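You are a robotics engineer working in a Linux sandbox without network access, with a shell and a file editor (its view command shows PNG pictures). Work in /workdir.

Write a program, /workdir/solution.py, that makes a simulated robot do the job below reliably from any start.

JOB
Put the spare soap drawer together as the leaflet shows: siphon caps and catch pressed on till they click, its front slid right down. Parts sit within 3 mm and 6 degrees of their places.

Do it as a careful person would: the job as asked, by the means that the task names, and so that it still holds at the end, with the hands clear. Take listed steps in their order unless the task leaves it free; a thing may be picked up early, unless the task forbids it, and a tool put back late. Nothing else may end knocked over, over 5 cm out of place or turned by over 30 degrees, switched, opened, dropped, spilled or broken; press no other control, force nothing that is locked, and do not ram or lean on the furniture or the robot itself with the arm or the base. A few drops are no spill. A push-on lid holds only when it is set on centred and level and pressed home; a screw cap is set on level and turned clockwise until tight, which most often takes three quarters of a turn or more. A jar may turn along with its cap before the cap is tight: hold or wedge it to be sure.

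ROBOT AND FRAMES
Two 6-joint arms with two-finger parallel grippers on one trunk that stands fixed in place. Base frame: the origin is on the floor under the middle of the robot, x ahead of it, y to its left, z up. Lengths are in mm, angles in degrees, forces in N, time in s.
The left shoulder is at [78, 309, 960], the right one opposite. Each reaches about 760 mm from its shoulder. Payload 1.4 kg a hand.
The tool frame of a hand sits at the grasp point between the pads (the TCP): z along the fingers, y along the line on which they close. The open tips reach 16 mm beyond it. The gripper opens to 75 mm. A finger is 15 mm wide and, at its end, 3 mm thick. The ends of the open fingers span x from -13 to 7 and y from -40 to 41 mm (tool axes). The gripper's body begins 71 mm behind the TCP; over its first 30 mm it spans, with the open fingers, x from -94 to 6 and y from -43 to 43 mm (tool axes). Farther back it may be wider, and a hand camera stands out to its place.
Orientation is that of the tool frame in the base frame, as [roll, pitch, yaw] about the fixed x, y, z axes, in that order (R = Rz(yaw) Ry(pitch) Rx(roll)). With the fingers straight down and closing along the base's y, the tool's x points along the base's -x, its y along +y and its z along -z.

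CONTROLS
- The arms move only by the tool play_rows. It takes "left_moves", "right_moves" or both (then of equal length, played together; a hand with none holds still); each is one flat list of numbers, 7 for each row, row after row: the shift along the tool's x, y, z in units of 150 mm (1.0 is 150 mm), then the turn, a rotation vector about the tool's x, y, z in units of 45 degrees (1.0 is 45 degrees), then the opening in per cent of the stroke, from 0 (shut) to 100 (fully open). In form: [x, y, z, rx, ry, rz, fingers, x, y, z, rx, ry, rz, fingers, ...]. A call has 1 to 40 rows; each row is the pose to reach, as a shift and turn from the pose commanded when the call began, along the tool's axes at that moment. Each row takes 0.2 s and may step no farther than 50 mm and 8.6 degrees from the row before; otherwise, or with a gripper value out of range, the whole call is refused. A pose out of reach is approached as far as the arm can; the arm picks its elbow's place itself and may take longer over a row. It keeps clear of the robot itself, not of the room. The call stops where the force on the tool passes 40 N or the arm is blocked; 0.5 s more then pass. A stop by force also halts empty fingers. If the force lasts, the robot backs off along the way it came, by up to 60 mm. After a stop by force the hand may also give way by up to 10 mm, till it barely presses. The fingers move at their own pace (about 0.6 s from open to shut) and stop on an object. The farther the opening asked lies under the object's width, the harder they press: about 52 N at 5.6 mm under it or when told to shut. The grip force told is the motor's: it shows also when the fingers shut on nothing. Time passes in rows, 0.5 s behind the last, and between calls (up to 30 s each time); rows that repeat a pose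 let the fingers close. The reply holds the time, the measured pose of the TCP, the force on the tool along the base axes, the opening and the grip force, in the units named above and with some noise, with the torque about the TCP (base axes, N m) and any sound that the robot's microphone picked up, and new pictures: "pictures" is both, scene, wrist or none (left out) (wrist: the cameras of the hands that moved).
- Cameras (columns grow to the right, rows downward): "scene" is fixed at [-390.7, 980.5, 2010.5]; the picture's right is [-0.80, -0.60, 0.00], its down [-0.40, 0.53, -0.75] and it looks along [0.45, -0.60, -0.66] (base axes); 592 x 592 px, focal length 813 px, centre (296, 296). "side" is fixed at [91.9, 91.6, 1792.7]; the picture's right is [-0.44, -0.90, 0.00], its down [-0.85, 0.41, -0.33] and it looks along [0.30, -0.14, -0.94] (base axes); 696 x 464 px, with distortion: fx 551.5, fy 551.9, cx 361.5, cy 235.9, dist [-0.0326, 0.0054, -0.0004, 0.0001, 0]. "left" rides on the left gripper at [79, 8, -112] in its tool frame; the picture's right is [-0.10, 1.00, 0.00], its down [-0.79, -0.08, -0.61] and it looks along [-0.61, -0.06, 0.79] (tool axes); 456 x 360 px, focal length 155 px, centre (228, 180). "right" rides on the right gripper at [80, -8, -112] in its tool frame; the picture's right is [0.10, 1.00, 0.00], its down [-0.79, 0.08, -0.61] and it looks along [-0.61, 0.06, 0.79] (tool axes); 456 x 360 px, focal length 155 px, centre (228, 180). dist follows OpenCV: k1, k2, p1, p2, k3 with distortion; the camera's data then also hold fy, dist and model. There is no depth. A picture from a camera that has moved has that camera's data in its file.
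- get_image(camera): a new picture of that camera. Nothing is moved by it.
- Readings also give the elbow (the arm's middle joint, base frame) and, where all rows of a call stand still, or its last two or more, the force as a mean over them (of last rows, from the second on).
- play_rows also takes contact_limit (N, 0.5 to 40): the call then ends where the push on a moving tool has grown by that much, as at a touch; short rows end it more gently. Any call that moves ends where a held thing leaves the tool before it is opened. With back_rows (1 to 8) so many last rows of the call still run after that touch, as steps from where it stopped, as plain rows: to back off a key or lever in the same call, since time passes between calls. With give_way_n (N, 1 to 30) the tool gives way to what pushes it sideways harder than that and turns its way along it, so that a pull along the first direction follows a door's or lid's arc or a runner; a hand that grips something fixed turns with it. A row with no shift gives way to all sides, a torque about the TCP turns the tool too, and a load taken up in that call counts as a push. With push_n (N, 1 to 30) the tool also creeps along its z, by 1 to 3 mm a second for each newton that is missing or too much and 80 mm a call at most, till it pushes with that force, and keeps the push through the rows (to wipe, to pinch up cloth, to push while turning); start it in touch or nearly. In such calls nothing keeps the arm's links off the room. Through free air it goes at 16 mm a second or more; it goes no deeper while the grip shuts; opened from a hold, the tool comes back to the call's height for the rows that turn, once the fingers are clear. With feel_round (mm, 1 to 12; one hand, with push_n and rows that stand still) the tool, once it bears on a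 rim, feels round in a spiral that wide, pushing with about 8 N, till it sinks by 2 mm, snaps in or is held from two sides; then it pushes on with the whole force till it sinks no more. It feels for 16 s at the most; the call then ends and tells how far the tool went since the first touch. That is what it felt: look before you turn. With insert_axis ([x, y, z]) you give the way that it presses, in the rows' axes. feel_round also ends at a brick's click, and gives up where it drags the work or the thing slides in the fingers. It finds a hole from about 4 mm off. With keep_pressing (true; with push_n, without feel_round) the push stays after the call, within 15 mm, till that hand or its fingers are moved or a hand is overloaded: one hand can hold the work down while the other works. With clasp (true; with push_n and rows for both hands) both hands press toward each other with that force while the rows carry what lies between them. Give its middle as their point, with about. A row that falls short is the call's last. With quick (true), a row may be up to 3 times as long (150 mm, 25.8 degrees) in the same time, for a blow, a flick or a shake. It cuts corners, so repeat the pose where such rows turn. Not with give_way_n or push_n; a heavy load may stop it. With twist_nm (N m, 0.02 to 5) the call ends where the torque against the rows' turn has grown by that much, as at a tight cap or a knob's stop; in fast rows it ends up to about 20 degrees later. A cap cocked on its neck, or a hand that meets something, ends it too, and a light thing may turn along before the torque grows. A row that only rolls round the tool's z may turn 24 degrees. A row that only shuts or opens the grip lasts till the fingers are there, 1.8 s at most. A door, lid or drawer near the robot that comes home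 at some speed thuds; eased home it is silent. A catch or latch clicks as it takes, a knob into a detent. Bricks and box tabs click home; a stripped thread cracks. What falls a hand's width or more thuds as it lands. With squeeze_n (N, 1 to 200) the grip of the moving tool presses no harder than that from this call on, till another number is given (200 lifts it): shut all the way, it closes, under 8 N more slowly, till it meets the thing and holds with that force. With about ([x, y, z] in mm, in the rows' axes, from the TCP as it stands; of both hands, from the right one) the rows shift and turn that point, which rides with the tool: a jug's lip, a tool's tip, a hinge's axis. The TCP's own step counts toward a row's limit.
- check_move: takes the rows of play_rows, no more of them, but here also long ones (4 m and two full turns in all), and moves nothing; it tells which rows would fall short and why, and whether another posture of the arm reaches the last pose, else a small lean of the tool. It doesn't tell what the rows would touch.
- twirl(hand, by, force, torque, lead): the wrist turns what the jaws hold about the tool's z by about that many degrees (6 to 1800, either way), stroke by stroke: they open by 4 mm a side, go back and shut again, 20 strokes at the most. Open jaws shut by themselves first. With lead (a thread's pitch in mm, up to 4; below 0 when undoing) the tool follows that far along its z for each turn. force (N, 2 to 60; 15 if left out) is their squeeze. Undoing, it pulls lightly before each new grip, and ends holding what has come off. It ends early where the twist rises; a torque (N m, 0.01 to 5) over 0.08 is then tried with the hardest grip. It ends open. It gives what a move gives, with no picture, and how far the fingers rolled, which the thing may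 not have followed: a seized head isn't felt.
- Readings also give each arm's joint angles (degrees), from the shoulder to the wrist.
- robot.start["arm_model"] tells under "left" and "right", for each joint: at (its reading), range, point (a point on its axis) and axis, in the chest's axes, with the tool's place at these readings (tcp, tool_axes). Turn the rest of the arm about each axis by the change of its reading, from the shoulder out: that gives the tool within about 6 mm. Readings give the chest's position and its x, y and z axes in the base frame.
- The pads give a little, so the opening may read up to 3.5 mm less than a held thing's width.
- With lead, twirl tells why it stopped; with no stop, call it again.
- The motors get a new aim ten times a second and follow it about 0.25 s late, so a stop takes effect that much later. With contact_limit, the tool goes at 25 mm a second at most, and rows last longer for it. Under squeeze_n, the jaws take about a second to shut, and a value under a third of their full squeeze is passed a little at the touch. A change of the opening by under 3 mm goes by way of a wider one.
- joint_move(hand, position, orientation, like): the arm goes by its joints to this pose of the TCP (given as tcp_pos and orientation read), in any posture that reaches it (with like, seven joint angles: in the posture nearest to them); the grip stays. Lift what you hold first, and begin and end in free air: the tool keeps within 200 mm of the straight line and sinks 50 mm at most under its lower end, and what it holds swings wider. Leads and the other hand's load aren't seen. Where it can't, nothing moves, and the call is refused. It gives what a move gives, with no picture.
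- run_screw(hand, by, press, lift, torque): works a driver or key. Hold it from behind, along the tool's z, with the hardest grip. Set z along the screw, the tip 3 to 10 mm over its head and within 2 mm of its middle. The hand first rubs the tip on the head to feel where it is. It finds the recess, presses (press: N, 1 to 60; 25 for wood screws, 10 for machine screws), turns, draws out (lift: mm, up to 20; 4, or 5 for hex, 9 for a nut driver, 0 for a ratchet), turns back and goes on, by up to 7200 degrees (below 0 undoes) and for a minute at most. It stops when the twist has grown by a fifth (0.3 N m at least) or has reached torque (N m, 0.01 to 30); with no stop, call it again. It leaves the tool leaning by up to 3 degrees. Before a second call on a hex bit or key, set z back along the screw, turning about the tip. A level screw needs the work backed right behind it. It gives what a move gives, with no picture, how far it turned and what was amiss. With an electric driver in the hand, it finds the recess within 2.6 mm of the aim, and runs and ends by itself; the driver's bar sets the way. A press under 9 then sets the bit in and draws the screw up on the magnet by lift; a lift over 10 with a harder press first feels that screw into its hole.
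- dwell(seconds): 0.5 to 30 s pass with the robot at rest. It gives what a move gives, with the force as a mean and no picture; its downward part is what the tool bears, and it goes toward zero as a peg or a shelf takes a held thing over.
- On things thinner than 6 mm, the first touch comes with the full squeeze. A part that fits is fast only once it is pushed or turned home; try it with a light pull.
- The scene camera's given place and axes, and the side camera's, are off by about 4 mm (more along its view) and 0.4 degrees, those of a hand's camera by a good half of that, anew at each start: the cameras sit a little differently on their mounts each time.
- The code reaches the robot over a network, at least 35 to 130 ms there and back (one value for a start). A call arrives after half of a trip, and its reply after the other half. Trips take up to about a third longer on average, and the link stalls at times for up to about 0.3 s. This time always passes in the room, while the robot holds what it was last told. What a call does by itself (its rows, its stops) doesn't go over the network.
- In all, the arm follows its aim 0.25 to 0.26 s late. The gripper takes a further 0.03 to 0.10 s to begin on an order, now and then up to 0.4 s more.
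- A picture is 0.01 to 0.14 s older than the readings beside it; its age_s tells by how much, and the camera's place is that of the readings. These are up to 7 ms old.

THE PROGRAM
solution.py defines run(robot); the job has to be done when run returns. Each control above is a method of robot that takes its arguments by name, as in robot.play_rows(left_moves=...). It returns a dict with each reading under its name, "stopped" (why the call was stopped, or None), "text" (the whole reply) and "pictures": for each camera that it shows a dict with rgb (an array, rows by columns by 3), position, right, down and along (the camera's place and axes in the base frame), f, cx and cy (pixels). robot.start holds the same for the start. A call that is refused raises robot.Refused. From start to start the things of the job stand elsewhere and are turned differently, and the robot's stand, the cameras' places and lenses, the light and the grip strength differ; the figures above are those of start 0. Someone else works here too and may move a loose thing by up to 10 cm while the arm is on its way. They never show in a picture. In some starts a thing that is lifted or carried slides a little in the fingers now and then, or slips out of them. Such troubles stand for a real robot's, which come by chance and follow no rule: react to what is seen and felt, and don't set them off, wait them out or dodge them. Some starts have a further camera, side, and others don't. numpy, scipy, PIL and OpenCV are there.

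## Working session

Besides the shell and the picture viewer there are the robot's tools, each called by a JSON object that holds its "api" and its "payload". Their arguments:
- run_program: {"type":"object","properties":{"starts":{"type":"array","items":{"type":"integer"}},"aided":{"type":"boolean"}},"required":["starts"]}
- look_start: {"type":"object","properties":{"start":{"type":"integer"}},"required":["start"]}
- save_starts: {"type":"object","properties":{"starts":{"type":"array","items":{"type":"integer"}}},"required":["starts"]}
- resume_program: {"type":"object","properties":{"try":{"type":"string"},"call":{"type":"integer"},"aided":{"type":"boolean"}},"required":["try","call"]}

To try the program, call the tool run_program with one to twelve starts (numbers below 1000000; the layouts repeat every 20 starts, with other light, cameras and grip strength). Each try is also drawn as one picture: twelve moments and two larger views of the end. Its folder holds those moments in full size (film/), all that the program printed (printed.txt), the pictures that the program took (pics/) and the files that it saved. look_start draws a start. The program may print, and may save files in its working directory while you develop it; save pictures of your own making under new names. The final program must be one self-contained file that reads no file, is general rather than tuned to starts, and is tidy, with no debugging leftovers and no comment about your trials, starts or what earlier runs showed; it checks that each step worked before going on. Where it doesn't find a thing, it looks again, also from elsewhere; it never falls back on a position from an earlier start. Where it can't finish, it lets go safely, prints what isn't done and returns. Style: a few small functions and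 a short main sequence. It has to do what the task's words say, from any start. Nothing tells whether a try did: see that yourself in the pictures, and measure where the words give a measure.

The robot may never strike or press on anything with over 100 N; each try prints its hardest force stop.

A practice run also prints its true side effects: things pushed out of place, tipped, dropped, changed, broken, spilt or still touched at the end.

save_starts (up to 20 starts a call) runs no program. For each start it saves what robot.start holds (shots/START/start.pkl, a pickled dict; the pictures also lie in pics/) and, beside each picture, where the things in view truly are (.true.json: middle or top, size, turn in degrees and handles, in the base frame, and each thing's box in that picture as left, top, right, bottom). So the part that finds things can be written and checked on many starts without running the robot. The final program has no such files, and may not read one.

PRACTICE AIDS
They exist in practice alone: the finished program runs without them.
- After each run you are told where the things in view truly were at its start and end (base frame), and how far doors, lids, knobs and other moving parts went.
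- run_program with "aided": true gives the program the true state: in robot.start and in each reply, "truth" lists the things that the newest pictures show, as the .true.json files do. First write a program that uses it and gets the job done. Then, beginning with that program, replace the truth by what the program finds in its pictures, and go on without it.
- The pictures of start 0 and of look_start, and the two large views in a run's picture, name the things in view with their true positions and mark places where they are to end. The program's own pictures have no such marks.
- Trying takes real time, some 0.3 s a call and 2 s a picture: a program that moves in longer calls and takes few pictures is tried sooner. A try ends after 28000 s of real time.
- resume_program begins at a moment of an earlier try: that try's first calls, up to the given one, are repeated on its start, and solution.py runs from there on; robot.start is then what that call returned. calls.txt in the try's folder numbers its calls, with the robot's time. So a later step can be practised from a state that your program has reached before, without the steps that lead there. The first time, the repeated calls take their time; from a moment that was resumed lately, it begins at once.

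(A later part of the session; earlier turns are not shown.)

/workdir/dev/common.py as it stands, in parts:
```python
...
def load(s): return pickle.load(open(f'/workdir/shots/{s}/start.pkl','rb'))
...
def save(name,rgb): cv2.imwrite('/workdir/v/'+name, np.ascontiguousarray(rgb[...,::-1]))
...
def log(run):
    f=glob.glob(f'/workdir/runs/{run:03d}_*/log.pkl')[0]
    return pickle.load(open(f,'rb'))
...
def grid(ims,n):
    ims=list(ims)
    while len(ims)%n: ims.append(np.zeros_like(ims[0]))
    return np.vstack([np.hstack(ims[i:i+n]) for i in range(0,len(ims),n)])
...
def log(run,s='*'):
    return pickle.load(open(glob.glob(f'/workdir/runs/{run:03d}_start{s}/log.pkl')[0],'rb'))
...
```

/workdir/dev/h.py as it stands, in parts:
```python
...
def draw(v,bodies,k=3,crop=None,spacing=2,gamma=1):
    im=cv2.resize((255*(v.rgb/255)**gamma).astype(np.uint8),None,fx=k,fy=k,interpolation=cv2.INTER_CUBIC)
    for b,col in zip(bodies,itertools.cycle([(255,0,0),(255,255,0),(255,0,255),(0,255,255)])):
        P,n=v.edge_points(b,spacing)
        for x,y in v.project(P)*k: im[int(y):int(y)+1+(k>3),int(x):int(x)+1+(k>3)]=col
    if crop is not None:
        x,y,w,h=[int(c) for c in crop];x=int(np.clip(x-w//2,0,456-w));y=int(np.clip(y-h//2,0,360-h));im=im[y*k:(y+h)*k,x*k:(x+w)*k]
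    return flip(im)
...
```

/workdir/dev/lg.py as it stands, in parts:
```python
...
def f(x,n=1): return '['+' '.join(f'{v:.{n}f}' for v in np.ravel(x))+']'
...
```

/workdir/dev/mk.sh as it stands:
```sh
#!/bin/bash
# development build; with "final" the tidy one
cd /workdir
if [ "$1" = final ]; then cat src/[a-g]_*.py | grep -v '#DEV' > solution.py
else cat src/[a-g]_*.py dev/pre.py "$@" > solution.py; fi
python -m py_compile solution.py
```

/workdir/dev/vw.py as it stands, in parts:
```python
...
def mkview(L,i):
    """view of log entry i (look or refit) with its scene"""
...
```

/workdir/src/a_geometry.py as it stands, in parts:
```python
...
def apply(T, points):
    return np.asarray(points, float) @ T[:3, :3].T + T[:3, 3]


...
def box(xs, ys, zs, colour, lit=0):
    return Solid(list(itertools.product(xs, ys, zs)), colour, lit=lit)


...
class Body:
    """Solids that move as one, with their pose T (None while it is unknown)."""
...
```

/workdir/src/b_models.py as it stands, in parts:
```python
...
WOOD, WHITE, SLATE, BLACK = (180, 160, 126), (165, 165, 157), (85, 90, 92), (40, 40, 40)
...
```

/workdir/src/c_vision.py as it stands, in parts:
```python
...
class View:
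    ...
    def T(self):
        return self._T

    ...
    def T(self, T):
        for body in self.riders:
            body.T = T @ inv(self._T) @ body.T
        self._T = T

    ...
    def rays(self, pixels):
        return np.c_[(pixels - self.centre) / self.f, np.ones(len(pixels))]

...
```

```bash
cd /workdir; dev/mk.sh
```

```text
(no output)
```

{"api": "run_program", "payload": {"starts": [23,36,108,150], "aided": true}}

```text
start 23: the program ran to its end; ended at 796 s after 440 calls; force stops 0; side effects: none; picture: runs/013_start23/film.png
truly, at the start (base frame, mm): softener cover middle [234.0, 383.0, 744.0], turned -128.0 degrees; liquid flap middle [385.0, 270.0, 767.0], turned -90.0 degrees; lint comb middle [385.0, 345.0, 767.0], turned -90.0 degrees; drawer front middle [348.0, -230.0, 769.0], turned -55.0 degrees; blue siphon cap middle [405.0, -130.0, 764.0], turned -90.0 degrees; green siphon cap middle [340.0, -130.0, 764.0], turned -90.0 degrees; release catch middle [273.0, -117.0, 739.0], turned -84.0 degrees; spare soap drawer middle [335.0, 79.0, 762.0], turned -90.0 degrees; dark work board middle [335.0, 70.0, 734.0], turned -90.0 degrees; drawer leaflet middle [608.0, 159.0, 853.0], turned -95.0 degrees
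truly, at the end (base frame, mm): softener cover middle [381.0, 6.0, 812.0], turned -91.0 degrees; liquid flap middle [385.0, 270.0, 767.0], turned -90.0 degrees; lint comb middle [385.0, 345.0, 767.0], turned -90.0 degrees; drawer front middle [349.0, -230.0, 769.0], turned -55.0 degrees; blue siphon cap middle [372.0, 45.0, 772.0], turned -69.0 degrees; green siphon cap middle [372.0, 130.0, 772.0], turned -53.0 degrees; release catch middle [273.0, -117.0, 739.0], turned -84.0 degrees
Stopped: out of reach. Not fitted: cover, comb, flap, catch, front

start 36: the program crashed; ended at 731 s after 500 calls; force stops 0; side effects: none; picture: runs/013_start36/film.png
truly, at the start (base frame, mm): softener cover middle [230.0, 265.0, 749.0], turned -110.0 degrees; liquid flap middle [385.0, 220.0, 767.0], turned -90.0 degrees; lint comb middle [385.0, 295.0, 767.0], turned -90.0 degrees; drawer front middle [325.0, -283.0, 769.0], turned 89.0 degrees; blue siphon cap middle [405.0, -180.0, 764.0], turned -90.0 degrees; green siphon cap middle [340.0, -180.0, 764.0], turned -90.0 degrees; release catch middle [265.0, -187.0, 739.0], turned -90.0 degrees; spare soap drawer middle [335.0, 28.0, 762.0], turned -90.0 degrees; dark work board middle [335.0, 20.0, 734.0], turned -90.0 degrees; drawer leaflet middle [586.0, -56.0, 853.0], turned -95.0 degrees
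truly, at the end (base frame, mm): softener cover middle [227.0, 262.0, 748.0], turned -107.0 degrees; liquid flap middle [385.0, 220.0, 767.0], turned -90.0 degrees; lint comb middle [385.0, 295.0, 767.0], turned -90.0 degrees; drawer front middle [325.0, -283.0, 769.0], turned 89.0 degrees; blue siphon cap middle [372.0, -4.0, 772.0], turned -67.0 degrees; green siphon cap middle [372.0, 81.0, 772.0], turned -124.0 degrees; release catch middle [265.0, -186.0, 739.0], turned -90.0 degrees; spare soap drawer middle [336.0, 29.0, 762.0], turned -90.0 degrees; dark work board middle [335.0, 20.0, 734.0], turned -90.0 degrees
Stopped: out of reach. Not fitted: cover, comb, flap, catch, front
Traceback (most recent call last):
  File "solution.py", line 1137, in run
    park(arm)
    ~~~~^^^^^
  File "solution.py", line 937, in park
    travel(arm, None)
    ~~~~~~^^^^^^^^^^^
  File "solution.py", line 928, in travel
    arm.go(up, 15)
    ~~~~~~^^^^^^^^
  File "solution.py", line 760, in go
    self.sweep(joints, pace)
    ~~~~~~~~~~^^^^^^^^^^^^^^
  File "solution.py", line 754, in sweep
    self.play(chunk)
    ~~~~~~~~~^^^^^^^
  File "solution.py", line 745, in play
    raise Trouble(mishap)
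<run_path>.Trouble: out of reach

start 108: the program ran to its end; ended at 949 s after 621 calls; force stops 0; side effects: none; picture: runs/013_start108/film.png
truly, at the start (base frame, mm): softener cover middle [236.0, 14.0, 734.0], turned 90.0 degrees; liquid flap middle [435.0, 170.0, 767.0], turned -90.0 degrees; lint comb middle [435.0, 245.0, 767.0], turned -90.0 degrees; drawer front middle [385.0, -314.0, 769.0], turned -90.0 degrees; blue siphon cap middle [455.0, -230.0, 764.0], turned -90.0 degrees; green siphon cap middle [390.0, -230.0, 764.0], turned -90.0 degrees; release catch middle [315.0, -237.0, 739.0], turned -90.0 degrees; spare soap drawer middle [385.0, -22.0, 762.0], turned -90.0 degrees; dark work board middle [385.0, -30.0, 734.0], turned -90.0 degrees; drawer leaflet middle [662.0, -91.0, 853.0], turned -103.0 degrees
truly, at the end (base frame, mm): softener cover middle [422.0, -85.0, 790.0], turned -90.0 degrees; liquid flap middle [359.0, -51.0, 771.0], turned -90.0 degrees; lint comb middle [359.0, 69.0, 771.0], turned -90.0 degrees; drawer front middle [386.0, -158.0, 770.0], turned -90.0 degrees; blue siphon cap middle [422.0, -55.0, 772.0], turned -64.0 degrees; green siphon cap middle [422.0, 30.0, 772.0], turned -61.0 degrees; release catch middle [422.0, 83.0, 794.0], turned -89.0 degrees

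start 150: the program ran to its end; ended at 741 s after 400 calls; force stops 0; side effects: none; picture: runs/013_start150/film.png
truly, at the start (base frame, mm): softener cover middle [432.0, 218.0, 740.0], turned -22.0 degrees; liquid flap middle [485.0, 70.0, 767.0], turned -90.0 degrees; lint comb middle [485.0, 145.0, 767.0], turned -90.0 degrees; drawer front middle [435.0, -414.0, 769.0], turned -90.0 degrees; blue siphon cap middle [505.0, -330.0, 764.0], turned -90.0 degrees; green siphon cap middle [412.0, -334.0, 764.0], turned -76.0 degrees; release catch middle [365.0, -337.0, 739.0], turned -90.0 degrees; spare soap drawer middle [435.0, -122.0, 762.0], turned -90.0 degrees; dark work board middle [435.0, -130.0, 734.0], turned -90.0 degrees; drawer leaflet middle [699.0, -108.0, 853.0], turned -88.0 degrees
truly, at the end (base frame, mm): softener cover middle [473.0, -184.0, 790.0], turned -90.0 degrees; liquid flap middle [482.0, 107.0, 749.0], turned 108.0 degrees; lint comb middle [410.0, -31.0, 771.0], turned -90.0 degrees; drawer front middle [435.0, -414.0, 769.0], turned -90.0 degrees; blue siphon cap middle [473.0, -155.0, 772.0], turned -71.0 degrees; green siphon cap middle [473.0, -70.0, 772.0], turned -42.0 degrees; release catch middle [365.0, -337.0, 739.0], turned -90.0 degrees; spare soap drawer middle [436.0, -122.0, 762.0], turned -90.0 degrees; dark work board middle [435.0, -130.0, 734.0], turned -90.0 degrees
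Stopped: no grasp brings it to its place. Not fitted: flap, catch, front
```

```bash
cd /workdir/dev; python lg.py 13 '*' 0 | cut -c1-900
```

```text
== start 108 t 946 cpu 176
 <3 board 0.82> F11green:0.75 F12blue :0.78 F13cover:0.69t8 F14catch:0.54 F15front:0.74
#17 green r4: s91:-2.8*
#101 blue  r3: s180:-3.2*
#189 cover r8: r194:0.47 r203:0.39 TROUBLE204 it is not where it was F216cover:0.94
#218 cover l3 STOP:
#266 cover l7: s347:-1.7
#357 comb l3: s419:-0.6
#427 flap l4: r439:0.54 s503:-2.0
#511 catch r8: r535:0.51 s563:0.6*
#572 front r5: s640:-0.6
== start 150 t 741 cpu 182
 <2 board 0.73> F10green:0.67 F11blue :0.73 F13catch:0.78 F14front:0.86 F22cover:0.93t8
#24 green r4: s102:-1.4*
#111 blue  r4: s179:-2.0*
#188 cover l3 STOP:
#233 cover r12: s309:-1.1
#318 comb l4: r332:0.54 s392:-1.3
#401 flap r8: TROUBLE433 out of reach F446flap:0.84t89
== start 23 t 791 cpu 220
 <3 board 0.81> F11green:0.75 F12blue :0.82 F14catch:0.79 F15front:0.89 F23cover:0.91
#25 green l4: g57[-1.5 0.1 -1.0] s96:-2.7*
#105 blue  r4: s178:-1.7*
#187 cover l5 STOP: L200[0.0 0.0][0.0 0.0 0.0]!6 TROUBLE207 the fingers missed it F219cover:0.87
#221 cover l6 STOP:
#309 cover l4: r313:0.36 TROUBLE314 it is not where it was F325cover:0.94
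#327 cover l3: L344[0.0 0.0][0.0 0.0 0.0]!6 g400[1.6 -0.9 0.5] s433:-3.4 (out of reach436) TROUBLE437 out of reach
== start 36 t 730 cpu 343
 <3 board 0.77> L6[0.7 0.9][2.4 10.2 10.8]!2 F11green:0.76t3 F12blue :0.73 F14catch:0.77 F15front:0.85 F23cover:0.95t20
#25 green r4: s100:-1.8*
#110 blue  r3: s184:-3.9*
#193 cover l11 STOP: L204[0.9 0.7][0.6 -0.6 -0.4]!3 TROUBLE211 the fingers missed it F223cover:0.94t19
#225 cover l14 STOP: L235[0.3 0.0][0.0 0.0 0.0]!6 r236:0.32 TROUBLE237 it is not where it was F249cover:0.94t19
#251 cover l17 STOP: L263[0.9 0.6][0.1 -2.0 -1.2]!3 TROUBLE273 the fingers missed it F285cover:0.94t19
#287 cover l18 STOP: L298[0.3 0.0][0.0 0.0 0.0]!6 r299:0.05 TROUBLE300 it is not where it was F312cover:0.94t19
#314 cover l21 STOP: L324[0.7 0.2][-15.5 -7.7 -13.3]!6 r325:0.08 TROUBLE326 it is not where it was (out of reach330)
```

```bash
cd /workdir/dev; python lg.py 13 150 3 420 438 | cut -c1-200; python lg.py 13 23 3 420 440 | cut -c1-200; python - <<'E'
from h import *
for s,i in ((150,432),(23,436),(36,330)):
    L=log(13,s)
    for j in range(i-1,i+1):
        e=L[j]
        if e['kind']=='play': print(s,j,e['joints'],e['lag'],e['text'][:400])
print(L[0]['start']['arm_model']['left']['range'])
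E
```

```text
== start 150 t 741 cpu 182

  420 c376 [477.4 63.9 803.7] F[-0 1 1] w15.2 right joints allow a turn about the tool's z of: [70.0, -160
  421 c377 [476.3 63.2 801.0] F[3 1 0] w15.2 right joints allow a turn about the tool's z of: [70.0, -160
  422 c378 [475.8 63.6 798.4] F[-2 -3 0] w15.2 right joints allow a turn about the tool's z of: [70.0, -160
  423 c379 [478.2 65.9 798.1] F[-4 -4 0] w15.2 right joints allow a turn about the tool's z of: [70.0, -160
  424 c380 [475.1 61.9 792.2] F[3 2 -0] w15.2 right joints allow a turn about the tool's z of: [70.0, -160
  425 c381 [476.3 63.6 798.3] F[-2 -2 0] w15.2 right joints allow a turn about the tool's z of: [70.0, -160
  426 c382 [476.3 63.1 797.0] F[2 1 -1] w15.2 right joints allow a turn about the tool's z of: [70.0, -160
  427 c383 [475.5 62.0 795.8] F[-1 -0 -0] w15.2 right joints allow a turn about the tool's z of: [70.0, -160
  428 c384 [477.3 63.8 800.4] F[-4 -4 -0] w15.2 right joints allow a turn about the tool's z of: [70.0, -160
  429 c385 [477.1 64.4 800.7] F[0 -2 0] w15.2 right joints allow a turn about the tool's z of: [70.0, -160
  430 c386 [477.0 64.0 800.6] F[-2 -3 1] w2.1 right joints allow a turn about the tool's z of: [70.0, -160 w2.1
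  432 c387 [477.2 63.3 823.6] F[-1 -1 -1] w2.1 right joints allow a turn about the tool's z of: [70.0, -160 TROUBLE433 out of reach
  434 c388 [476.4 62.0 821.3] F[1 0 0] w2.1 right joints allow a turn about the tool's z of: [70.0, -160
  435 c389 [476.6 61.6 822.8] F[-2 -2 0] w2.1 right joints allow a turn about the tool's z of: [70.0, -160
  436 c390 [476.4 61.9 822.8] F[-2 -3 -0] w14.8 right joints allow a turn about the tool's z of: [70.0, -160
  437 c391 [476.5 62.5 867.3] F[-2 -2 0] w14.8 right joints allow a turn about the tool's z of: [70.0, -10.
  438 c392 [470.0 -282.7 949.8] F[4 1 2] w14.8 right joints allow a turn about the tool's z of: [100.0, -14
== start 23 t 791 cpu 220

  420 c422 [375.1 6.1 805.3] F[-1 -0 1] w4.9 left joints allow a turn about the tool's z of: [70.0, -160.
  421 c423 [374.5 6.3 802.7] F[0 0 -0] w4.9 left joints allow a turn about the tool's z of: [70.0, -160.
  422 c424 [374.2 6.7 797.2] F[-2 3 1] w4.9 left joints allow a turn about the tool's z of: [70.0, -160.
  423 c425 [374.3 6.5 795.7] F[-1 0 1] w4.9 left joints allow a turn about the tool's z of: [70.0, -160.
  424 c426 [374.4 6.5 795.5] F[0 0 2] w4.9 left joints allow a turn about the tool's z of: [70.0, -160.
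  425 c427 [374.5 6.5 795.0] F[-2 2 2] w4.9 left joints allow a turn about the tool's z of: [70.0, -160.
  426 c428 [374.5 6.5 794.9] F[-2 2 3] w4.9 left joints allow a turn about the tool's z of: [70.0, -160.
  427 c429 [374.5 6.4 794.7] F[-2 2 4] w4.9 left joints allow a turn about the tool's z of: [70.0, -160.
  428 c430 [374.7 6.2 794.5] F[-0 -0 5] w4.9 left joints allow a turn about the tool's z of: [70.0, -160.
  429 c431 [375.1 6.7 794.6] F[-2 0 5] w4.9 left joints allow a turn about the tool's z of: [70.0, -160.
  430 c432 [375.1 6.5 794.4] F[0 -1 7] w4.9 left joints allow a turn about the tool's z of: [70.0, -160.
  431 c433 [374.9 6.3 794.1] F[0 -1 8] w4.9 left joints allow a turn about the tool's z of: [70.0, -160.
  432 c434 [375.2 6.4 793.6] F[0 -2 10] w4.9 left joints allow a turn about the tool's z of: [70.0, -160. s433:-3.4
  434 c435 [388.4 -0.0 846.6] F[-2 1 -2] w4.9 left joints allow a turn about the tool's z of: [70.0, -160.
  435 c436 [389.2 -1.1 848.4] F[-1 -0 -1] w18.2 left joints allow a turn about the tool's z of: [70.0, -160.
  436 c437 [431.3 -21.4 945.7] F[-5 3 -3] w18.2 left hand out of reach, approached as far as the arm can: ro (out of reach436) TROUBLE437 out of reach
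  438 c438 [431.4 -21.5 945.9] F[-5 4 -3] w18.2 left joints allow a turn about the tool's z of: [70.0, 0.0]
  439 c439 [432.0 -22.1 946.7] F[-5 3 -4] w31.1 left joints allow a turn about the tool's z of: [70.0, 0.0]
150 432 [ 42.33  64.14  42.27  55.67 105.69  43.34] [ 0.09 -1.62  1.75 -1.06  0.09  0.08] right joints allow a turn about the tool's z of: [70.0, -160.0]
23 435 [ 44.68  44.38  70.74  58.58  81.11 -41.37] [  2.68  -0.21  13.81 -14.87   5.26   0.72] left joints allow a turn about the tool's z of: [70.0, -160.0]
23 436 [ 41.28  51.78  34.92  81.25  76.3  -43.13] [0. 0. 0. 0. 0. 0.] left hand out of reach, approached as far as the arm can: row 19 (row 19: joint 4 at its end (1 is at the shoulder); short by 5.0 mm and 0.0 degrees) left joints allow a turn about the tool's z of: [70.0, 0.0]
36 329 [ 22.45   3.65 145.5   33.61  96.67   5.49] [-0.05 -0.23 -0.58  0.31 -0.05  0.05] left joints allow a turn about the tool's z of: [40.0, -90.0]
36 330 [ 22.4    2.4  144.81  35.54  96.67   5.43] [0. 0. 0. 0. 0. 0.] left hand out of reach, approached as far as the arm can: row 2 (row 2: the arm would meet the robot's body; short by 13.0 mm and 0.0 degrees) left joints allow a turn about the tool's z of: [70.0, -110.0]
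[[-148.0, 173.0], [-88.0, 118.0], [0.0, 0.0], [2.0, 175.0], [-88.0, 88.0], [2.0, 178.0], [-118.0, 118.0]]
```

```bash
cd /workdir/dev; python vw.py 13 1 360 3 36:196,204,235,298 23:200,344
```

```text
(no output)
```

View /workdir/v/a.png

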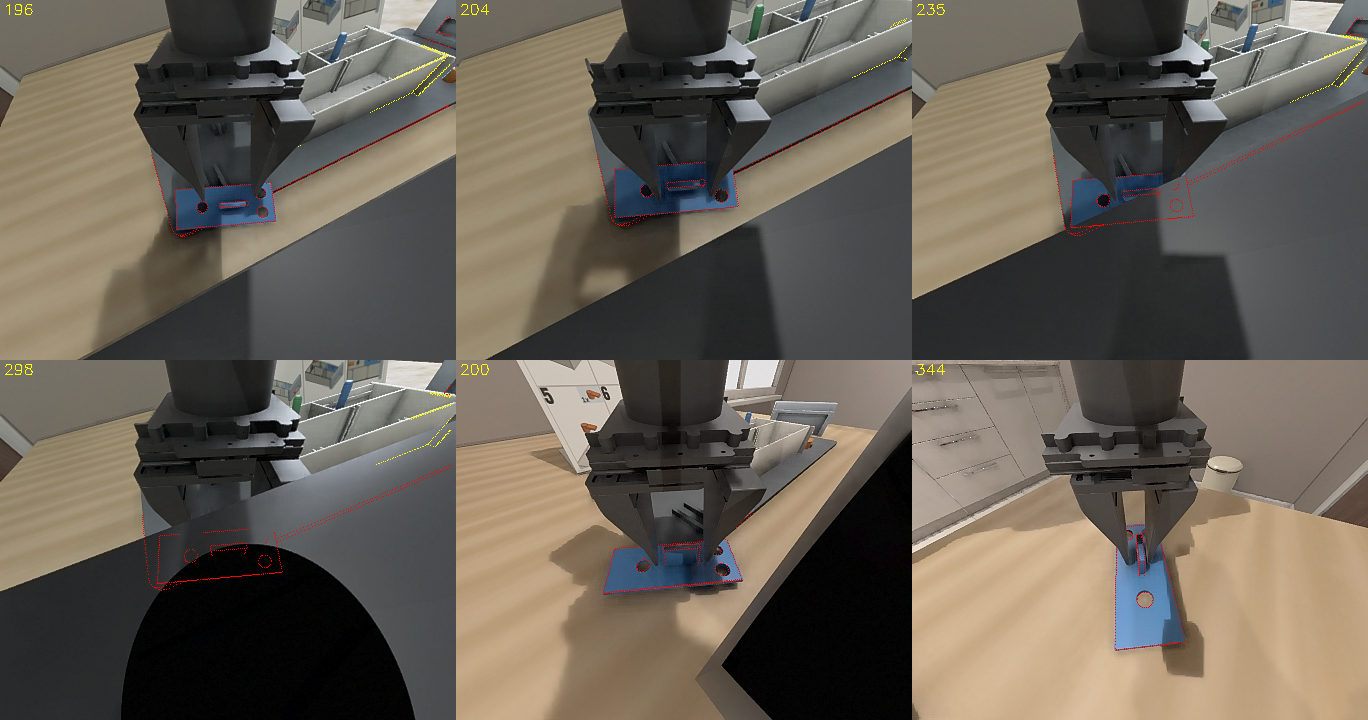

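```bash
cd /workdir/dev; python - <<'E'
from h import *
from lg import f
for s,a,b in ((23,199,208),(36,203,212),(36,268,274)):
    L=log(13,s)
    for j in range(a,b):
        e=L[j]
        if e['kind']=='play': print(s,j,f(e['T'][:3,3]),f(e['T'][:3,2],2),f(e['force'],0),e['width'])
        if e['kind']=='shut': print('  off',f(e['off']))
        if e['kind']=='refit': print('  part',f(e['pT'][:3,3]),e['shares'],[ (t['centre'],t['tilt']) for t in e['truth'] if 'cover' in t['name']], f(apply(e['pT'],(0,0,14))))
L=log(13,23)
for j in range(402,436):
    e=L[j]
    if e['kind']=='play': print(j,f(e['T'][:3,3]),f(e['force'],0),f(e['lag']))
E
grep -n -E "^ *43[3-6]" ../runs/013_start23/calls.txt | cut -c1-300
```

```text
23 199 [229.5 375.1 756.0] [0.06 -0.06 -1.00] [0 0 1] 44.5
  part [236.2 380.0 727.4] [np.float64(0.7286995515695067)] [([234.0, 383.0, 744.0], 0)] [236.2 380.2 741.4]
23 202 [227.4 374.4 754.5] [0.06 -0.05 -1.00] [-2 -0 2] 44.5
23 203 [225.9 374.5 753.3] [0.05 -0.06 -1.00] [-0 -0 0] 44.5
23 204 [228.0 375.5 751.8] [0.06 -0.06 -1.00] [-0 -2 0] 44.5
23 205 [228.5 375.6 751.8] [0.06 -0.05 -1.00] [-1 -0 2] 28.9
  off [0.1 0.0 -0.7 0.0 0.0 -0.0]
36 203 [223.1 268.1 764.9] [-0.11 0.17 -0.98] [-0 0 1] 44.8
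  part [236.4 276.4 737.2] [np.float64(0.9220338983050848)] [([229.0, 265.0, 749.0], 21)] [231.5 276.3 750.3]
36 206 [223.3 268.6 762.8] [-0.11 0.17 -0.98] [1 -0 1] 44.8
36 207 [224.1 268.0 761.7] [-0.10 0.17 -0.98] [-0 0 0] 44.8
36 208 [224.4 268.0 759.1] [-0.10 0.17 -0.98] [0 0 1] 44.8
36 209 [223.7 268.3 759.0] [-0.10 0.17 -0.98] [1 -0 0] 29.0
  off [-0.4 0.0 0.1 -0.0 -0.1 -0.0]
36 268 [221.3 266.7 758.2] [-0.12 0.17 -0.98] [-1 -0 -0] 44.9
36 269 [221.5 266.2 759.2] [-0.12 0.17 -0.98] [-1 0 -1] 44.9
36 270 [222.4 265.6 759.5] [-0.12 0.17 -0.98] [-0 0 -0] 44.9
36 271 [222.4 265.9 759.6] [-0.12 0.17 -0.98] [-1 -1 0] 29.1
  off [0.1 -0.0 -0.1 -0.0 -0.1 0.0]
402 [376.6 4.6 831.4] [0 -1 0] [2.5 2.3 11.5 -14.3 5.4 0.4]
403 [375.2 6.0 829.1] [1 -0 0] [2.5 2.1 11.5 -14.4 5.3 0.4]
404 [374.3 7.4 826.0] [0 -2 1] [2.6 2.0 10.8 -13.9 5.3 0.5]
405 [374.3 7.9 826.6] [-2 2 -2] [2.6 1.8 10.6 -13.9 5.3 0.5]
406 [376.0 5.7 829.3] [-1 0 -1] [2.6 1.7 10.9 -14.0 5.3 0.5]
407 [376.9 5.0 829.3] [2 -2 0] [2.7 1.5 11.1 -13.8 5.4 0.5]
408 [376.5 4.9 829.5] [2 -1 0] [2.8 1.5 11.1 -13.7 5.4 0.6]
409 [375.3 5.5 828.0] [2 -1 -1] [2.7 1.6 11.3 -14.0 5.4 0.6]
410 [374.7 5.8 825.9] [2 -2 -0] [2.7 1.8 11.2 -14.1 5.4 0.6]
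411 [374.9 6.0 823.2] [2 -2 -0] [2.7 2.1 10.7 -13.8 5.5 0.6]
412 [374.4 6.5 823.1] [-2 1 -0] [2.7 2.5 10.7 -14.3 5.5 0.7]
413 [375.0 5.7 822.8] [-2 1 1] [2.6 3.0 10.5 -14.3 5.5 0.6]
414 [375.6 4.5 822.4] [1 0 0] [2.6 3.4 10.6 -14.3 5.6 0.7]
415 [374.8 4.4 819.6] [1 0 2] [2.4 3.6 10.1 -13.9 5.6 0.4]
416 [373.9 6.3 815.1] [-0 1 -1] [2.4 3.6 9.7 -13.7 5.5 0.2]
417 [374.5 6.3 813.2] [-1 2 1] [2.4 3.7 9.8 -14.0 5.5 0.1]
418 [374.9 5.3 811.0] [-0 1 0] [2.3 3.8 9.9 -14.1 5.5 -0.1]
419 [375.7 5.2 809.2] [-0 0 1] [2.3 3.9 10.0 -14.2 5.5 -0.0]
420 [375.1 6.1 805.3] [-1 -0 1] [2.3 4.2 9.4 -13.6 5.5 0.0]
421 [374.5 6.3 802.7] [0 0 -0] [2.3 4.5 8.9 -13.4 5.5 0.1]
422 [374.2 6.7 797.2] [-2 3 1] [2.2 4.3 8.6 -13.2 5.5 0.1]
423 [374.3 6.5 795.7] [-1 0 1] [2.2 4.5 8.7 -13.6 5.4 0.1]
424 [374.4 6.5 795.5] [0 0 2] [2.1 4.8 8.5 -13.9 5.4 0.1]
425 [374.5 6.5 795.0] [-2 2 2] [2.1 5.0 8.6 -14.2 5.3 -0.0]
426 [374.5 6.5 794.9] [-2 2 3] [2.0 5.3 8.6 -14.6 5.2 0.0]
427 [374.5 6.4 794.7] [-2 2 4] [2.0 5.5 8.6 -15.0 5.1 -0.1]
428 [374.7 6.2 794.5] [-0 -0 5] [1.8 5.7 8.6 -15.3 4.8 -0.3]
429 [375.1 6.7 794.6] [-2 0 5] [1.9 6.0 8.6 -15.6 4.7 -0.5]
430 [375.1 6.5 794.4] [0 -1 7] [1.8 6.4 8.6 -16.0 4.5 -0.6]
431 [374.9 6.3 794.1] [0 -1 8] [1.7 6.6 8.7 -16.5 4.2 -0.8]
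432 [375.2 6.4 793.6] [0 -2 10] [1.7 7.0 8.7 -16.8 4.0 -1.0]
434 [388.4 -0.0 846.6] [-2 1 -2] [2.6 -0.1 13.1 -14.4 4.9 0.6]
435 [389.2 -1.1 848.4] [-1 -0 -1] [2.7 -0.2 13.8 -14.9 5.3 0.7]
433:433 776.9 s play_rows
434:434 778.3 s play_rows
435:435 782.0 s play_rows
436:436 783.8 s play_rows
```

```bash
cd /workdir/dev; python - <<'E'
from h import *
from lg import f
L=log(13,23)
last=0
for j in range(326,403):
    e=L[j]
    if e['kind']=='play':
        m=abs(e['lag']).max()
        if abs(m-last)>.8 or 355<j<375: print(j,f(e['T'][:3,3]),f(e['force'],0),f(e['joints'],0),f(e['lag']),e['stopped'],e['text'][:200].replace("left joints allow a turn about the tool's z of:",''))
        last=m
    elif j>350: print(j,e['kind'])
E
```

```text
326 [275.4 429.6 999.8] [-2 -1 -2] [-34 -1 100 74 89 -7] [-2.1 -8.2 16.0 -13.7 -0.5 -2.9] None  [120.0, -130.0]
328 [364.4 530.1 874.4] [-3 -3 -0] [-44 30 90 61 96 84] [-1.4 -1.5 9.6 -13.5 -0.9 -2.1] None  [210.0, -30.0]
356 [362.5 539.0 741.2] [-1 -1 4] [-45 41 106 28 95 81] [-0.6 5.3 2.6 -10.8 -1.1 -2.2] None  [210.0, -30.0]
357 [362.4 539.0 741.2] [-0 -1 4] [-45 41 106 28 95 81] [-0.6 5.3 2.7 -10.8 -1.0 -2.1] None  [210.0, -30.0]
358 [362.7 538.9 741.2] [0 1 5] [-45 41 106 28 95 81] [-0.6 5.4 2.6 -10.6 -0.9 -2.1] None  [210.0, -30.0]
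359 [362.7 538.5 741.3] [0 1 5] [-45 41 106 28 95 81] [-0.7 5.5 2.6 -10.6 -1.1 -2.2] None  [210.0, -30.0]
360 [362.7 538.7 741.2] [-0 0 4] [-45 41 106 28 95 81] [-0.8 5.5 2.7 -10.6 -1.2 -2.3] None  [210.0, -30.0]
361 [362.0 537.8 741.2] [-2 0 5] [-45 41 106 28 95 81] [-0.8 5.4 2.9 -11.1 -1.0 -2.4] None  [210.0, -30.0]
362 shut
363 [355.6 527.5 793.3] [-0 0 -1] [-45 37 99 46 96 84] [-0.7 0.1 5.7 -12.4 -0.7 -2.3] None  [210.0, -30.0]
364 [357.5 523.6 874.3] [-0 -0 -1] [-44 34 84 70 96 86] [-0.9 -3.7 10.3 -13.1 -0.5 -2.4] None  [210.0, -30.0]
365 [454.8 275.3 890.2] [-5 0 -1] [0 40 71 70 89 22] [1.3 -4.5 14.8 -14.6 2.8 -0.5] None  [140.0, -100.0]
366 [393.2 4.8 905.8] [-4 4 -1] [44 43 61 70 82 -42] [3.5 -2.6 17.7 -16.3 5.3 1.0] None  [70.0, -160.0]
367 [395.1 5.1 913.9] [-1 2 -2] [44 43 59 72 82 -42] [3.7 -2.8 18.4 -16.3 5.3 1.2] None  [70.0, -170.0]
368 look
369 grip
370 refit
371 [385.3 9.2 902.3] [4 -1 0] [45 40 66 68 84 -42] [3.8 -2.9 17.5 -16.3 5.9 1.5] None  [70.0, -160.0]
372 [376.6 9.0 898.9] [2 -2 1] [47 37 71 64 86 -41] [3.9 -2.2 16.5 -15.9 6.0 1.5] None  [70.0, -160.0]
373 [374.4 7.3 895.1] [-1 2 -0] [47 37 73 63 86 -41] [3.9 -1.7 15.7 -15.4 6.2 1.4] None  [70.0, -160.0]
374 [375.5 5.9 895.1] [2 -1 0] [47 37 72 62 86 -41] [3.8 -1.2 15.9 -15.7 6.0 1.4] None  [70.0, -160.0]
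385 [373.7 6.6 853.2] [1 -1 0] [47 39 79 55 86 -41] [3.0 1.6 12.5 -14.5 5.4 0.6] None  [70.0, -160.0]
399 look
400 grip
401 refit
```

```bash
cd /workdir/dev; python - <<'E'
from h import *
from lg import f
L=log(13,23)
last=0
for j in range(0,330):
    e=L[j]
    if e['kind']=='play' and e['side']=='left':
        m=abs(e['lag']).max()
        if (abs(m-last)>1.5 and j>187) or 280<j<310: print(j,f(e['T'][:3,3]),f(e['force'],0),f(e['joints'],0),f(e['lag']),e['stopped'],e['text'][:200].replace("left joints allow a turn about the tool's z of:",'')[20:])
        last=m
    elif 280<j<310: print(j,e['kind'])
E
```

```text
276 [230.3 361.7 832.0] [-1 -0 -1] [-31 5 137 42 89 23] [-2.2 4.4 7.7 -17.6 0.1 -3.5] None 
277 [237.6 356.6 904.6] [-0 1 -2] [-30 2 123 65 88 26] [-1.6 -1.3 10.7 -15.0 0.5 -3.1] None 
281 grip
282 refit
283 [392.4 478.6 810.6] [4 2 -2] [-22 33 102 43 94 -77] [-0.2 -0.4 8.5 -14.2 1.6 -1.9] None 
284 [390.9 479.5 808.6] [2 2 -0] [-22 32 104 41 94 -78] [-0.3 -0.2 8.2 -14.2 1.5 -2.0] None 
285 [388.8 478.8 803.2] [3 2 1] [-22 32 106 40 94 -78] [-0.3 0.6 7.4 -13.6 1.7 -2.1] None 
286 [388.6 479.1 803.0] [0 -0 0] [-22 32 106 40 94 -78] [-0.4 1.4 7.1 -14.1 1.7 -2.1] None 
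287 [389.4 479.5 800.5] [-2 -1 1] [-22 32 106 39 94 -78] [-0.4 1.9 6.8 -14.2 1.8 -2.0] None 
288 [389.5 480.9 795.7] [-2 -1 1] [-22 33 105 39 95 -78] [-0.5 1.6 6.9 -14.2 1.3 -2.0] None 
289 [393.3 482.7 793.9] [0 -0 1] [-22 34 105 37 95 -78] [-0.5 1.8 7.2 -13.9 1.0 -2.0] None 
290 [390.5 481.0 789.6] [-2 1 0] [-22 34 106 37 95 -78] [-0.6 1.9 6.8 -13.7 0.8 -2.0] None 
291 [390.1 480.3 787.0] [0 1 1] [-22 34 106 36 94 -78] [-0.6 2.4 6.4 -13.5 0.9 -1.9] None 
292 [387.6 479.4 781.2] [-1 -0 1] [-22 35 107 36 94 -78] [-0.6 2.3 5.9 -13.4 0.9 -2.0] None 
293 [389.8 480.0 777.7] [1 0 0] [-22 36 107 35 94 -78] [-0.6 2.5 5.9 -13.4 0.9 -1.9] None 
294 [390.5 480.4 775.0] [-0 -0 0] [-22 36 107 34 94 -78] [-0.7 2.8 5.7 -13.4 0.8 -1.9] None 
295 [391.2 480.5 772.3] [-0 1 0] [-22 36 107 34 94 -78] [-0.7 3.1 5.5 -13.2 0.7 -1.9] None 
296 [388.8 479.5 767.4] [-2 -0 0] [-22 37 107 34 94 -78] [-0.8 2.9 5.6 -13.6 0.7 -2.3] None 
297 [390.0 480.6 764.1] [-0 -1 1] [-22 38 107 33 94 -78] [-0.6 3.1 5.5 -13.6 1.0 -2.3] None 
298 [390.4 479.9 760.9] [-1 -0 1] [-22 38 107 32 94 -78] [-0.6 3.2 5.5 -13.8 1.2 -2.4] None 
299 [389.7 480.4 757.4] [0 -0 1] [-22 38 107 31 94 -78] [-0.5 3.4 5.3 -13.7 1.2 -2.2] None 
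300 [390.1 479.8 752.7] [0 -0 2] [-22 39 107 31 94 -78] [-0.6 3.4 5.1 -13.6 1.3 -2.2] None 
301 [390.5 480.2 748.6] [1 -0 1] [-22 40 108 30 94 -78] [-0.7 3.5 5.0 -13.4 1.2 -2.2] None 
302 [388.9 479.5 744.9] [0 1 1] [-22 40 108 29 94 -78] [-0.7 3.8 4.5 -13.2 1.2 -2.2] None 
303 [389.0 479.7 744.1] [-1 -0 3] [-22 40 108 29 94 -78] [-0.7 4.1 4.1 -13.3 1.2 -2.2] None 
304 [388.9 479.8 743.9] [-2 -1 4] [-22 40 108 29 94 -78] [-0.7 4.6 3.6 -13.2 1.2 -2.2] None 
305 [380.8 471.4 767.4] [1 0 -2] [-22 40 103 41 93 -76] [-0.3 0.8 5.2 -12.0 0.9 -1.7] None 
306 [383.0 471.9 769.9] [0 0 -1] [-22 40 102 41 93 -76] [-0.3 0.8 5.9 -12.7 1.1 -1.6] None 
307 [385.0 467.3 842.6] [-1 0 -0] [-22 37 89 63 92 -75] [-0.2 -2.6 10.3 -13.7 1.2 -1.4] None 
308 [276.3 431.1 1002.0] [2 2 2] [-34 -2 100 74 89 -7] [-2.2 -8.0 16.4 -13.7 -0.9 -3.0] None 
309 plan
310 [394.9 472.1 875.3] [-2 -2 -1] [-34 27 94 61 95 91] [-0.6 -1.8 10.2 -14.0 0.2 -1.9] None 
318 [276.2 431.4 1003.1] [3 2 1] [-34 -2 100 74 90 -6] [-2.1 -8.4 17.0 -14.2 -0.9 -3.5] None 
319 [362.2 276.0 939.5] [-2 0 0] [1 6 106 58 90 19] [2.1 -3.7 14.9 -14.9 3.6 -0.1] None 
328 [364.4 530.1 874.4] [-3 -3 -0] [-44 30 90 61 96 84] [-1.4 -1.5 9.6 -13.5 -0.9 -2.1] None 
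```

```bash
cd /workdir/dev; python - <<'E'
from h import *
from lg import f
L=log(13,23)
for j in range(238,278):
    e=L[j]
    if e['kind']=='play':
        print(j,f(e['T'][:3,3]),f(e['force'],0),f(e['joints'],0),f(e['lag']),e['width'],e['stopped'] or '',e['text'][:200].replace("left joints allow a turn about the tool's z of:",'')[18:])
    else: print(j,e['kind'],f(e['pT'][:3,3]) if 'pT' in e else '')
E
```

```text
238 [229.7 371.2 756.4] [0 1 1] [-33 17 147 16 89 20] [-0.3 1.3 1.1 -2.3 0.0 -0.5] 17.2  
239 [229.6 371.2 756.4] [0 -0 1] [-33 17 147 16 89 20] [-0.4 1.6 1.2 -2.9 0.0 -0.6] 17.2  
240 [229.6 371.2 756.4] [-0 -0 0] [-33 17 147 16 89 20] [-0.5 1.9 1.3 -3.4 -0.0 -0.7] 17.2  
241 [229.6 371.1 756.3] [-0 0 0] [-33 17 147 16 89 20] [-0.6 2.2 1.4 -4.0 -0.0 -0.9] 17.2  
242 [229.5 371.1 756.3] [-0 0 1] [-33 17 147 16 89 20] [-0.6 2.6 1.5 -4.5 -0.1 -1.0] 17.2  
243 [229.5 371.1 756.3] [-1 0 1] [-33 17 147 16 89 20] [-0.7 2.9 1.6 -5.1 -0.1 -1.1] 17.2  
244 [229.4 371.1 756.3] [0 0 0] [-33 17 147 16 89 20] [-0.8 3.3 1.6 -5.6 -0.1 -1.2] 17.2  
245 [229.4 371.1 756.3] [-0 -0 1] [-33 17 147 16 89 20] [-0.8 3.6 1.7 -6.1 -0.1 -1.3] 17.2  
246 [229.4 371.0 756.3] [-0 -0 0] [-33 17 147 16 89 20] [-0.9 4.0 1.8 -6.7 -0.1 -1.4] 17.2  
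247 [229.3 371.0 756.2] [0 0 0] [-33 17 147 16 89 20] [-1.0 4.3 1.8 -7.2 -0.2 -1.5] 17.2  
248 [229.3 371.0 756.2] [-0 -0 0] [-33 17 147 16 89 20] [-1.1 4.7 1.9 -7.7 -0.2 -1.6] 17.2  
249 [229.3 371.0 756.2] [-0 0 1] [-33 17 147 16 89 20] [-1.2 5.1 2.0 -8.3 -0.2 -1.8] 17.2  
250 [229.4 370.9 756.4] [0 -1 1] [-33 17 147 16 89 20] [-1.3 5.5 2.0 -8.8 -0.2 -1.9] 17.2  
251 [229.4 370.9 756.4] [-1 0 0] [-33 17 147 16 89 20] [-1.3 5.8 2.2 -9.5 -0.2 -2.0] 17.2  
252 [229.4 370.8 756.3] [1 -1 -0] [-33 17 147 16 89 20] [-1.4 6.0 2.3 -10.1 -0.2 -2.2] 17.2  
253 [229.3 370.8 756.3] [0 -1 -0] [-33 17 147 16 89 20] [-1.5 6.4 2.4 -10.7 -0.2 -2.3] 17.2  
254 [229.3 370.8 756.3] [0 -0 1] [-33 17 147 16 89 20] [-1.6 6.7 2.5 -11.3 -0.2 -2.4] 17.2  
255 [229.3 370.8 756.3] [-0 0 1] [-33 17 147 16 89 20] [-1.7 7.0 2.6 -11.8 -0.2 -2.5] 17.2  
256 [229.3 370.8 756.3] [1 -0 1] [-33 17 147 16 89 20] [-1.8 7.3 2.7 -12.4 -0.2 -2.6] 17.2  
257 [229.2 370.8 756.3] [0 0 1] [-33 17 147 16 89 20] [-1.8 7.6 2.8 -13.0 -0.2 -2.8] 17.2  
258 [229.2 370.8 756.3] [-0 -0 1] [-33 17 147 16 89 20] [-1.9 8.0 2.9 -13.6 -0.2 -2.9] 17.2  
259 [229.2 370.7 756.2] [-1 -0 2] [-33 17 147 16 89 20] [-2.0 8.3 2.9 -14.2 -0.2 -3.0] 17.2  
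260 [229.2 370.7 756.2] [0 -1 0] [-33 17 147 16 89 20] [-2.1 8.6 3.0 -14.8 -0.2 -3.1] 17.2  
261 [229.1 370.7 756.2] [-0 1 1] [-33 17 147 16 89 20] [-2.2 8.9 3.1 -15.3 -0.2 -3.2] 17.2  
262 [229.1 370.7 756.2] [0 1 1] [-33 17 147 16 89 20] [-2.3 9.3 3.1 -15.9 -0.1 -3.4] 17.2  
263 [229.1 370.7 756.2] [-1 -0 0] [-33 17 147 16 89 20] [-2.3 9.6 3.2 -16.5 -0.1 -3.5] 17.2  
264 [229.1 370.7 756.2] [-1 0 1] [-33 17 147 16 89 20] [-2.4 10.0 3.3 -17.1 -0.1 -3.6] 17.2  
265 [229.1 370.7 756.2] [0 -1 1] [-33 17 147 16 89 20] [-2.5 10.3 3.3 -17.7 -0.1 -3.7] 17.2  
266 [229.0 370.7 756.2] [0 0 0] [-33 17 147 16 89 20] [-2.6 10.7 3.4 -18.2 -0.1 -3.8] 17.2  
267 [229.0 370.7 756.1] [0 -1 0] [-33 17 147 16 89 20] [-2.6 11.0 3.4 -18.8 -0.1 -3.9] 17.2  
268 [228.8 371.2 756.0] [-0 -0 1] [-33 17 147 16 89 20] [-2.6 11.0 3.4 -19.0 -0.1 -3.9] 17.2  
269 [228.7 371.2 756.0] [-1 -0 1] [-33 17 147 16 89 20] [-2.5 11.1 3.4 -19.3 -0.1 -3.9] 17.2  
270 [228.7 371.2 756.0] [1 -1 1] [-33 17 147 16 89 20] [-2.5 11.1 3.5 -19.5 -0.1 -3.9] 17.2  
271 [228.7 371.2 756.0] [1 -0 -0] [-33 17 147 16 89 20] [-2.5 11.2 3.5 -19.8 -0.1 -3.9] 17.2  
272 [228.6 371.1 756.0] [1 0 1] [-33 17 147 16 89 20] [-2.4 11.3 3.4 -20.0 -0.1 -3.9] 17.2  
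273 [229.5 371.5 755.8] [1 1 -1] [-33 17 147 16 89 20] [-2.4 11.3 3.4 -20.0 -0.1 -3.9] 17.2  
274 [228.8 371.2 755.9] [0 0 1] [-34 17 147 16 89 20] [-2.4 11.4 3.4 -20.1 -0.0 -3.7] 5.1  
275 shut 
276 [230.3 361.7 832.0] [-1 -0 -1] [-31 5 137 42 89 23] [-2.2 4.4 7.7 -17.6 0.1 -3.5] 5.1  
277 [237.6 356.6 904.6] [-0 1 -2] [-30 2 123 65 88 26] [-1.6 -1.3 10.7 -15.0 0.5 -3.1] 5.1  
```

```bash
cd /workdir/dev; cat > t48.py <<'E'
from vw import *
ims=[]
for s,i in ((36,196),(36,235),(36,298),(23,191),(23,20),(108,194)):
    L=log(13,s)
    while 'rgb' not in L[i]: i+=1
    v=mkview(L,i) if L[i]['kind']!='find' else None
    b=Body([box((-200,150),(-400,400),(790,850),SLATE)],np.eye(4));v.scene.append(b)
    im=draw(v,[b],1,gamma=.6);cv2.putText(im,f'{s}:{i} {v.T[:3,3].round()}',(3,14),0,.5,(255,255,0));ims.append(im)
save('a.png',grid(ims,3))
E
python t48.py
```

```text
(no output)
```

View /workdir/v/a.png

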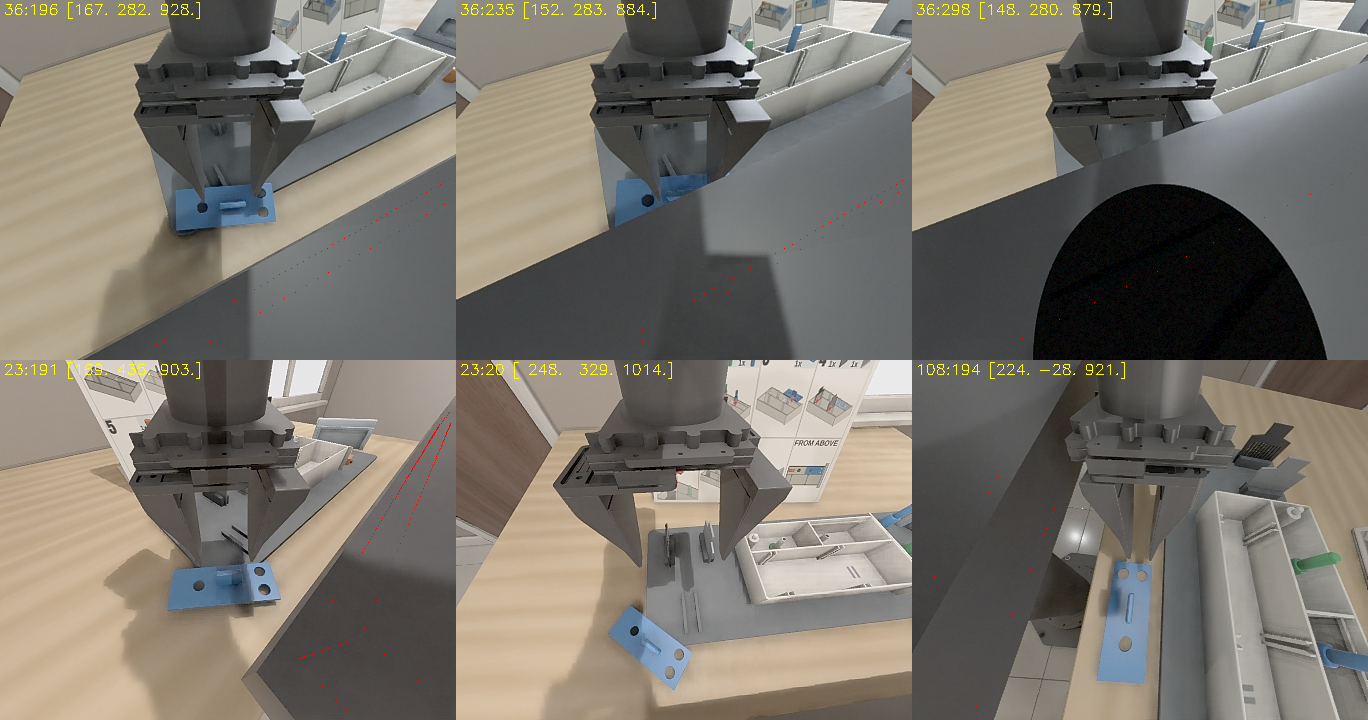

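```bash
cd /workdir/dev; cat > t49.py <<'E'
from vw import *
A=[]
for s,i,px in ((36,196,[(80,358),(455,155)]),(36,235,[(0,300),(455,82)]),(36,298,[(0,231),(455,68)]),(23,191,[(242,320),(440,0)]),(23,191,[(262,320),(440,100)]),(108,194,[(52,360),(130,90)])):
    L=log(13,s);v=mkview(L,i);r=v.rays(np.array([456,360])-np.array(px,float))@v.T[:3,:3].T;c=v.T[:3,3]
    print(s,i,c.round(),[[ (c+d*(z-c[2])/d[2])[:2].round() .tolist() for d in r] for z in (850,870,790)])
E
python t49.py; python -c "
from common import *
s=load(3);print(s['arm_model']['left']['point'])"
```

```text
36 196 [167. 282. 928.] [[[166.0, 355.0], [165.0, 160.0]], [[166.0, 337.0], [166.0, 191.0]], [[165.0, 412.0], [164.0, 66.0]]]
36 235 [152. 283. 884.] [[[171.0, 331.0], [175.0, 189.0]], [[160.0, 303.0], [162.0, 244.0]], [[205.0, 413.0], [214.0, 24.0]]]
36 298 [148. 280. 879.] [[[179.0, 327.0], [175.0, 190.0]], [[157.0, 295.0], [156.0, 252.0]], [[242.0, 424.0], [233.0, 5.0]]]
23 191 [169. 435. 903.] [[[167.0, 432.0], [-70.0, 3160.0]], [[168.0, 433.0], [21.0, 2128.0]], [[166.0, 429.0], [-341.0, 6255.0]]]
23 191 [169. 435. 903.] [[[164.0, 428.0], [147.0, 207.0]], [[166.0, 431.0], [156.0, 293.0]], [[158.0, 421.0], [123.0, -51.0]]]
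108 194 [224. -28. 921.] [[[182.0, -64.0], [164.0, 54.0]], [[194.0, -53.0], [181.0, 31.0]], [[146.0, -94.0], [112.0, 124.0]]]
[[60.0, 300.0, -40.9], [79.9, 298.6, 0.0], [79.9, 298.6, 0.0], [70.1, 299.3, 263.8], [320.6, 281.5, 240.2], [360.6, 278.7, 166.5], [321.4, 281.4, 131.0]]
```

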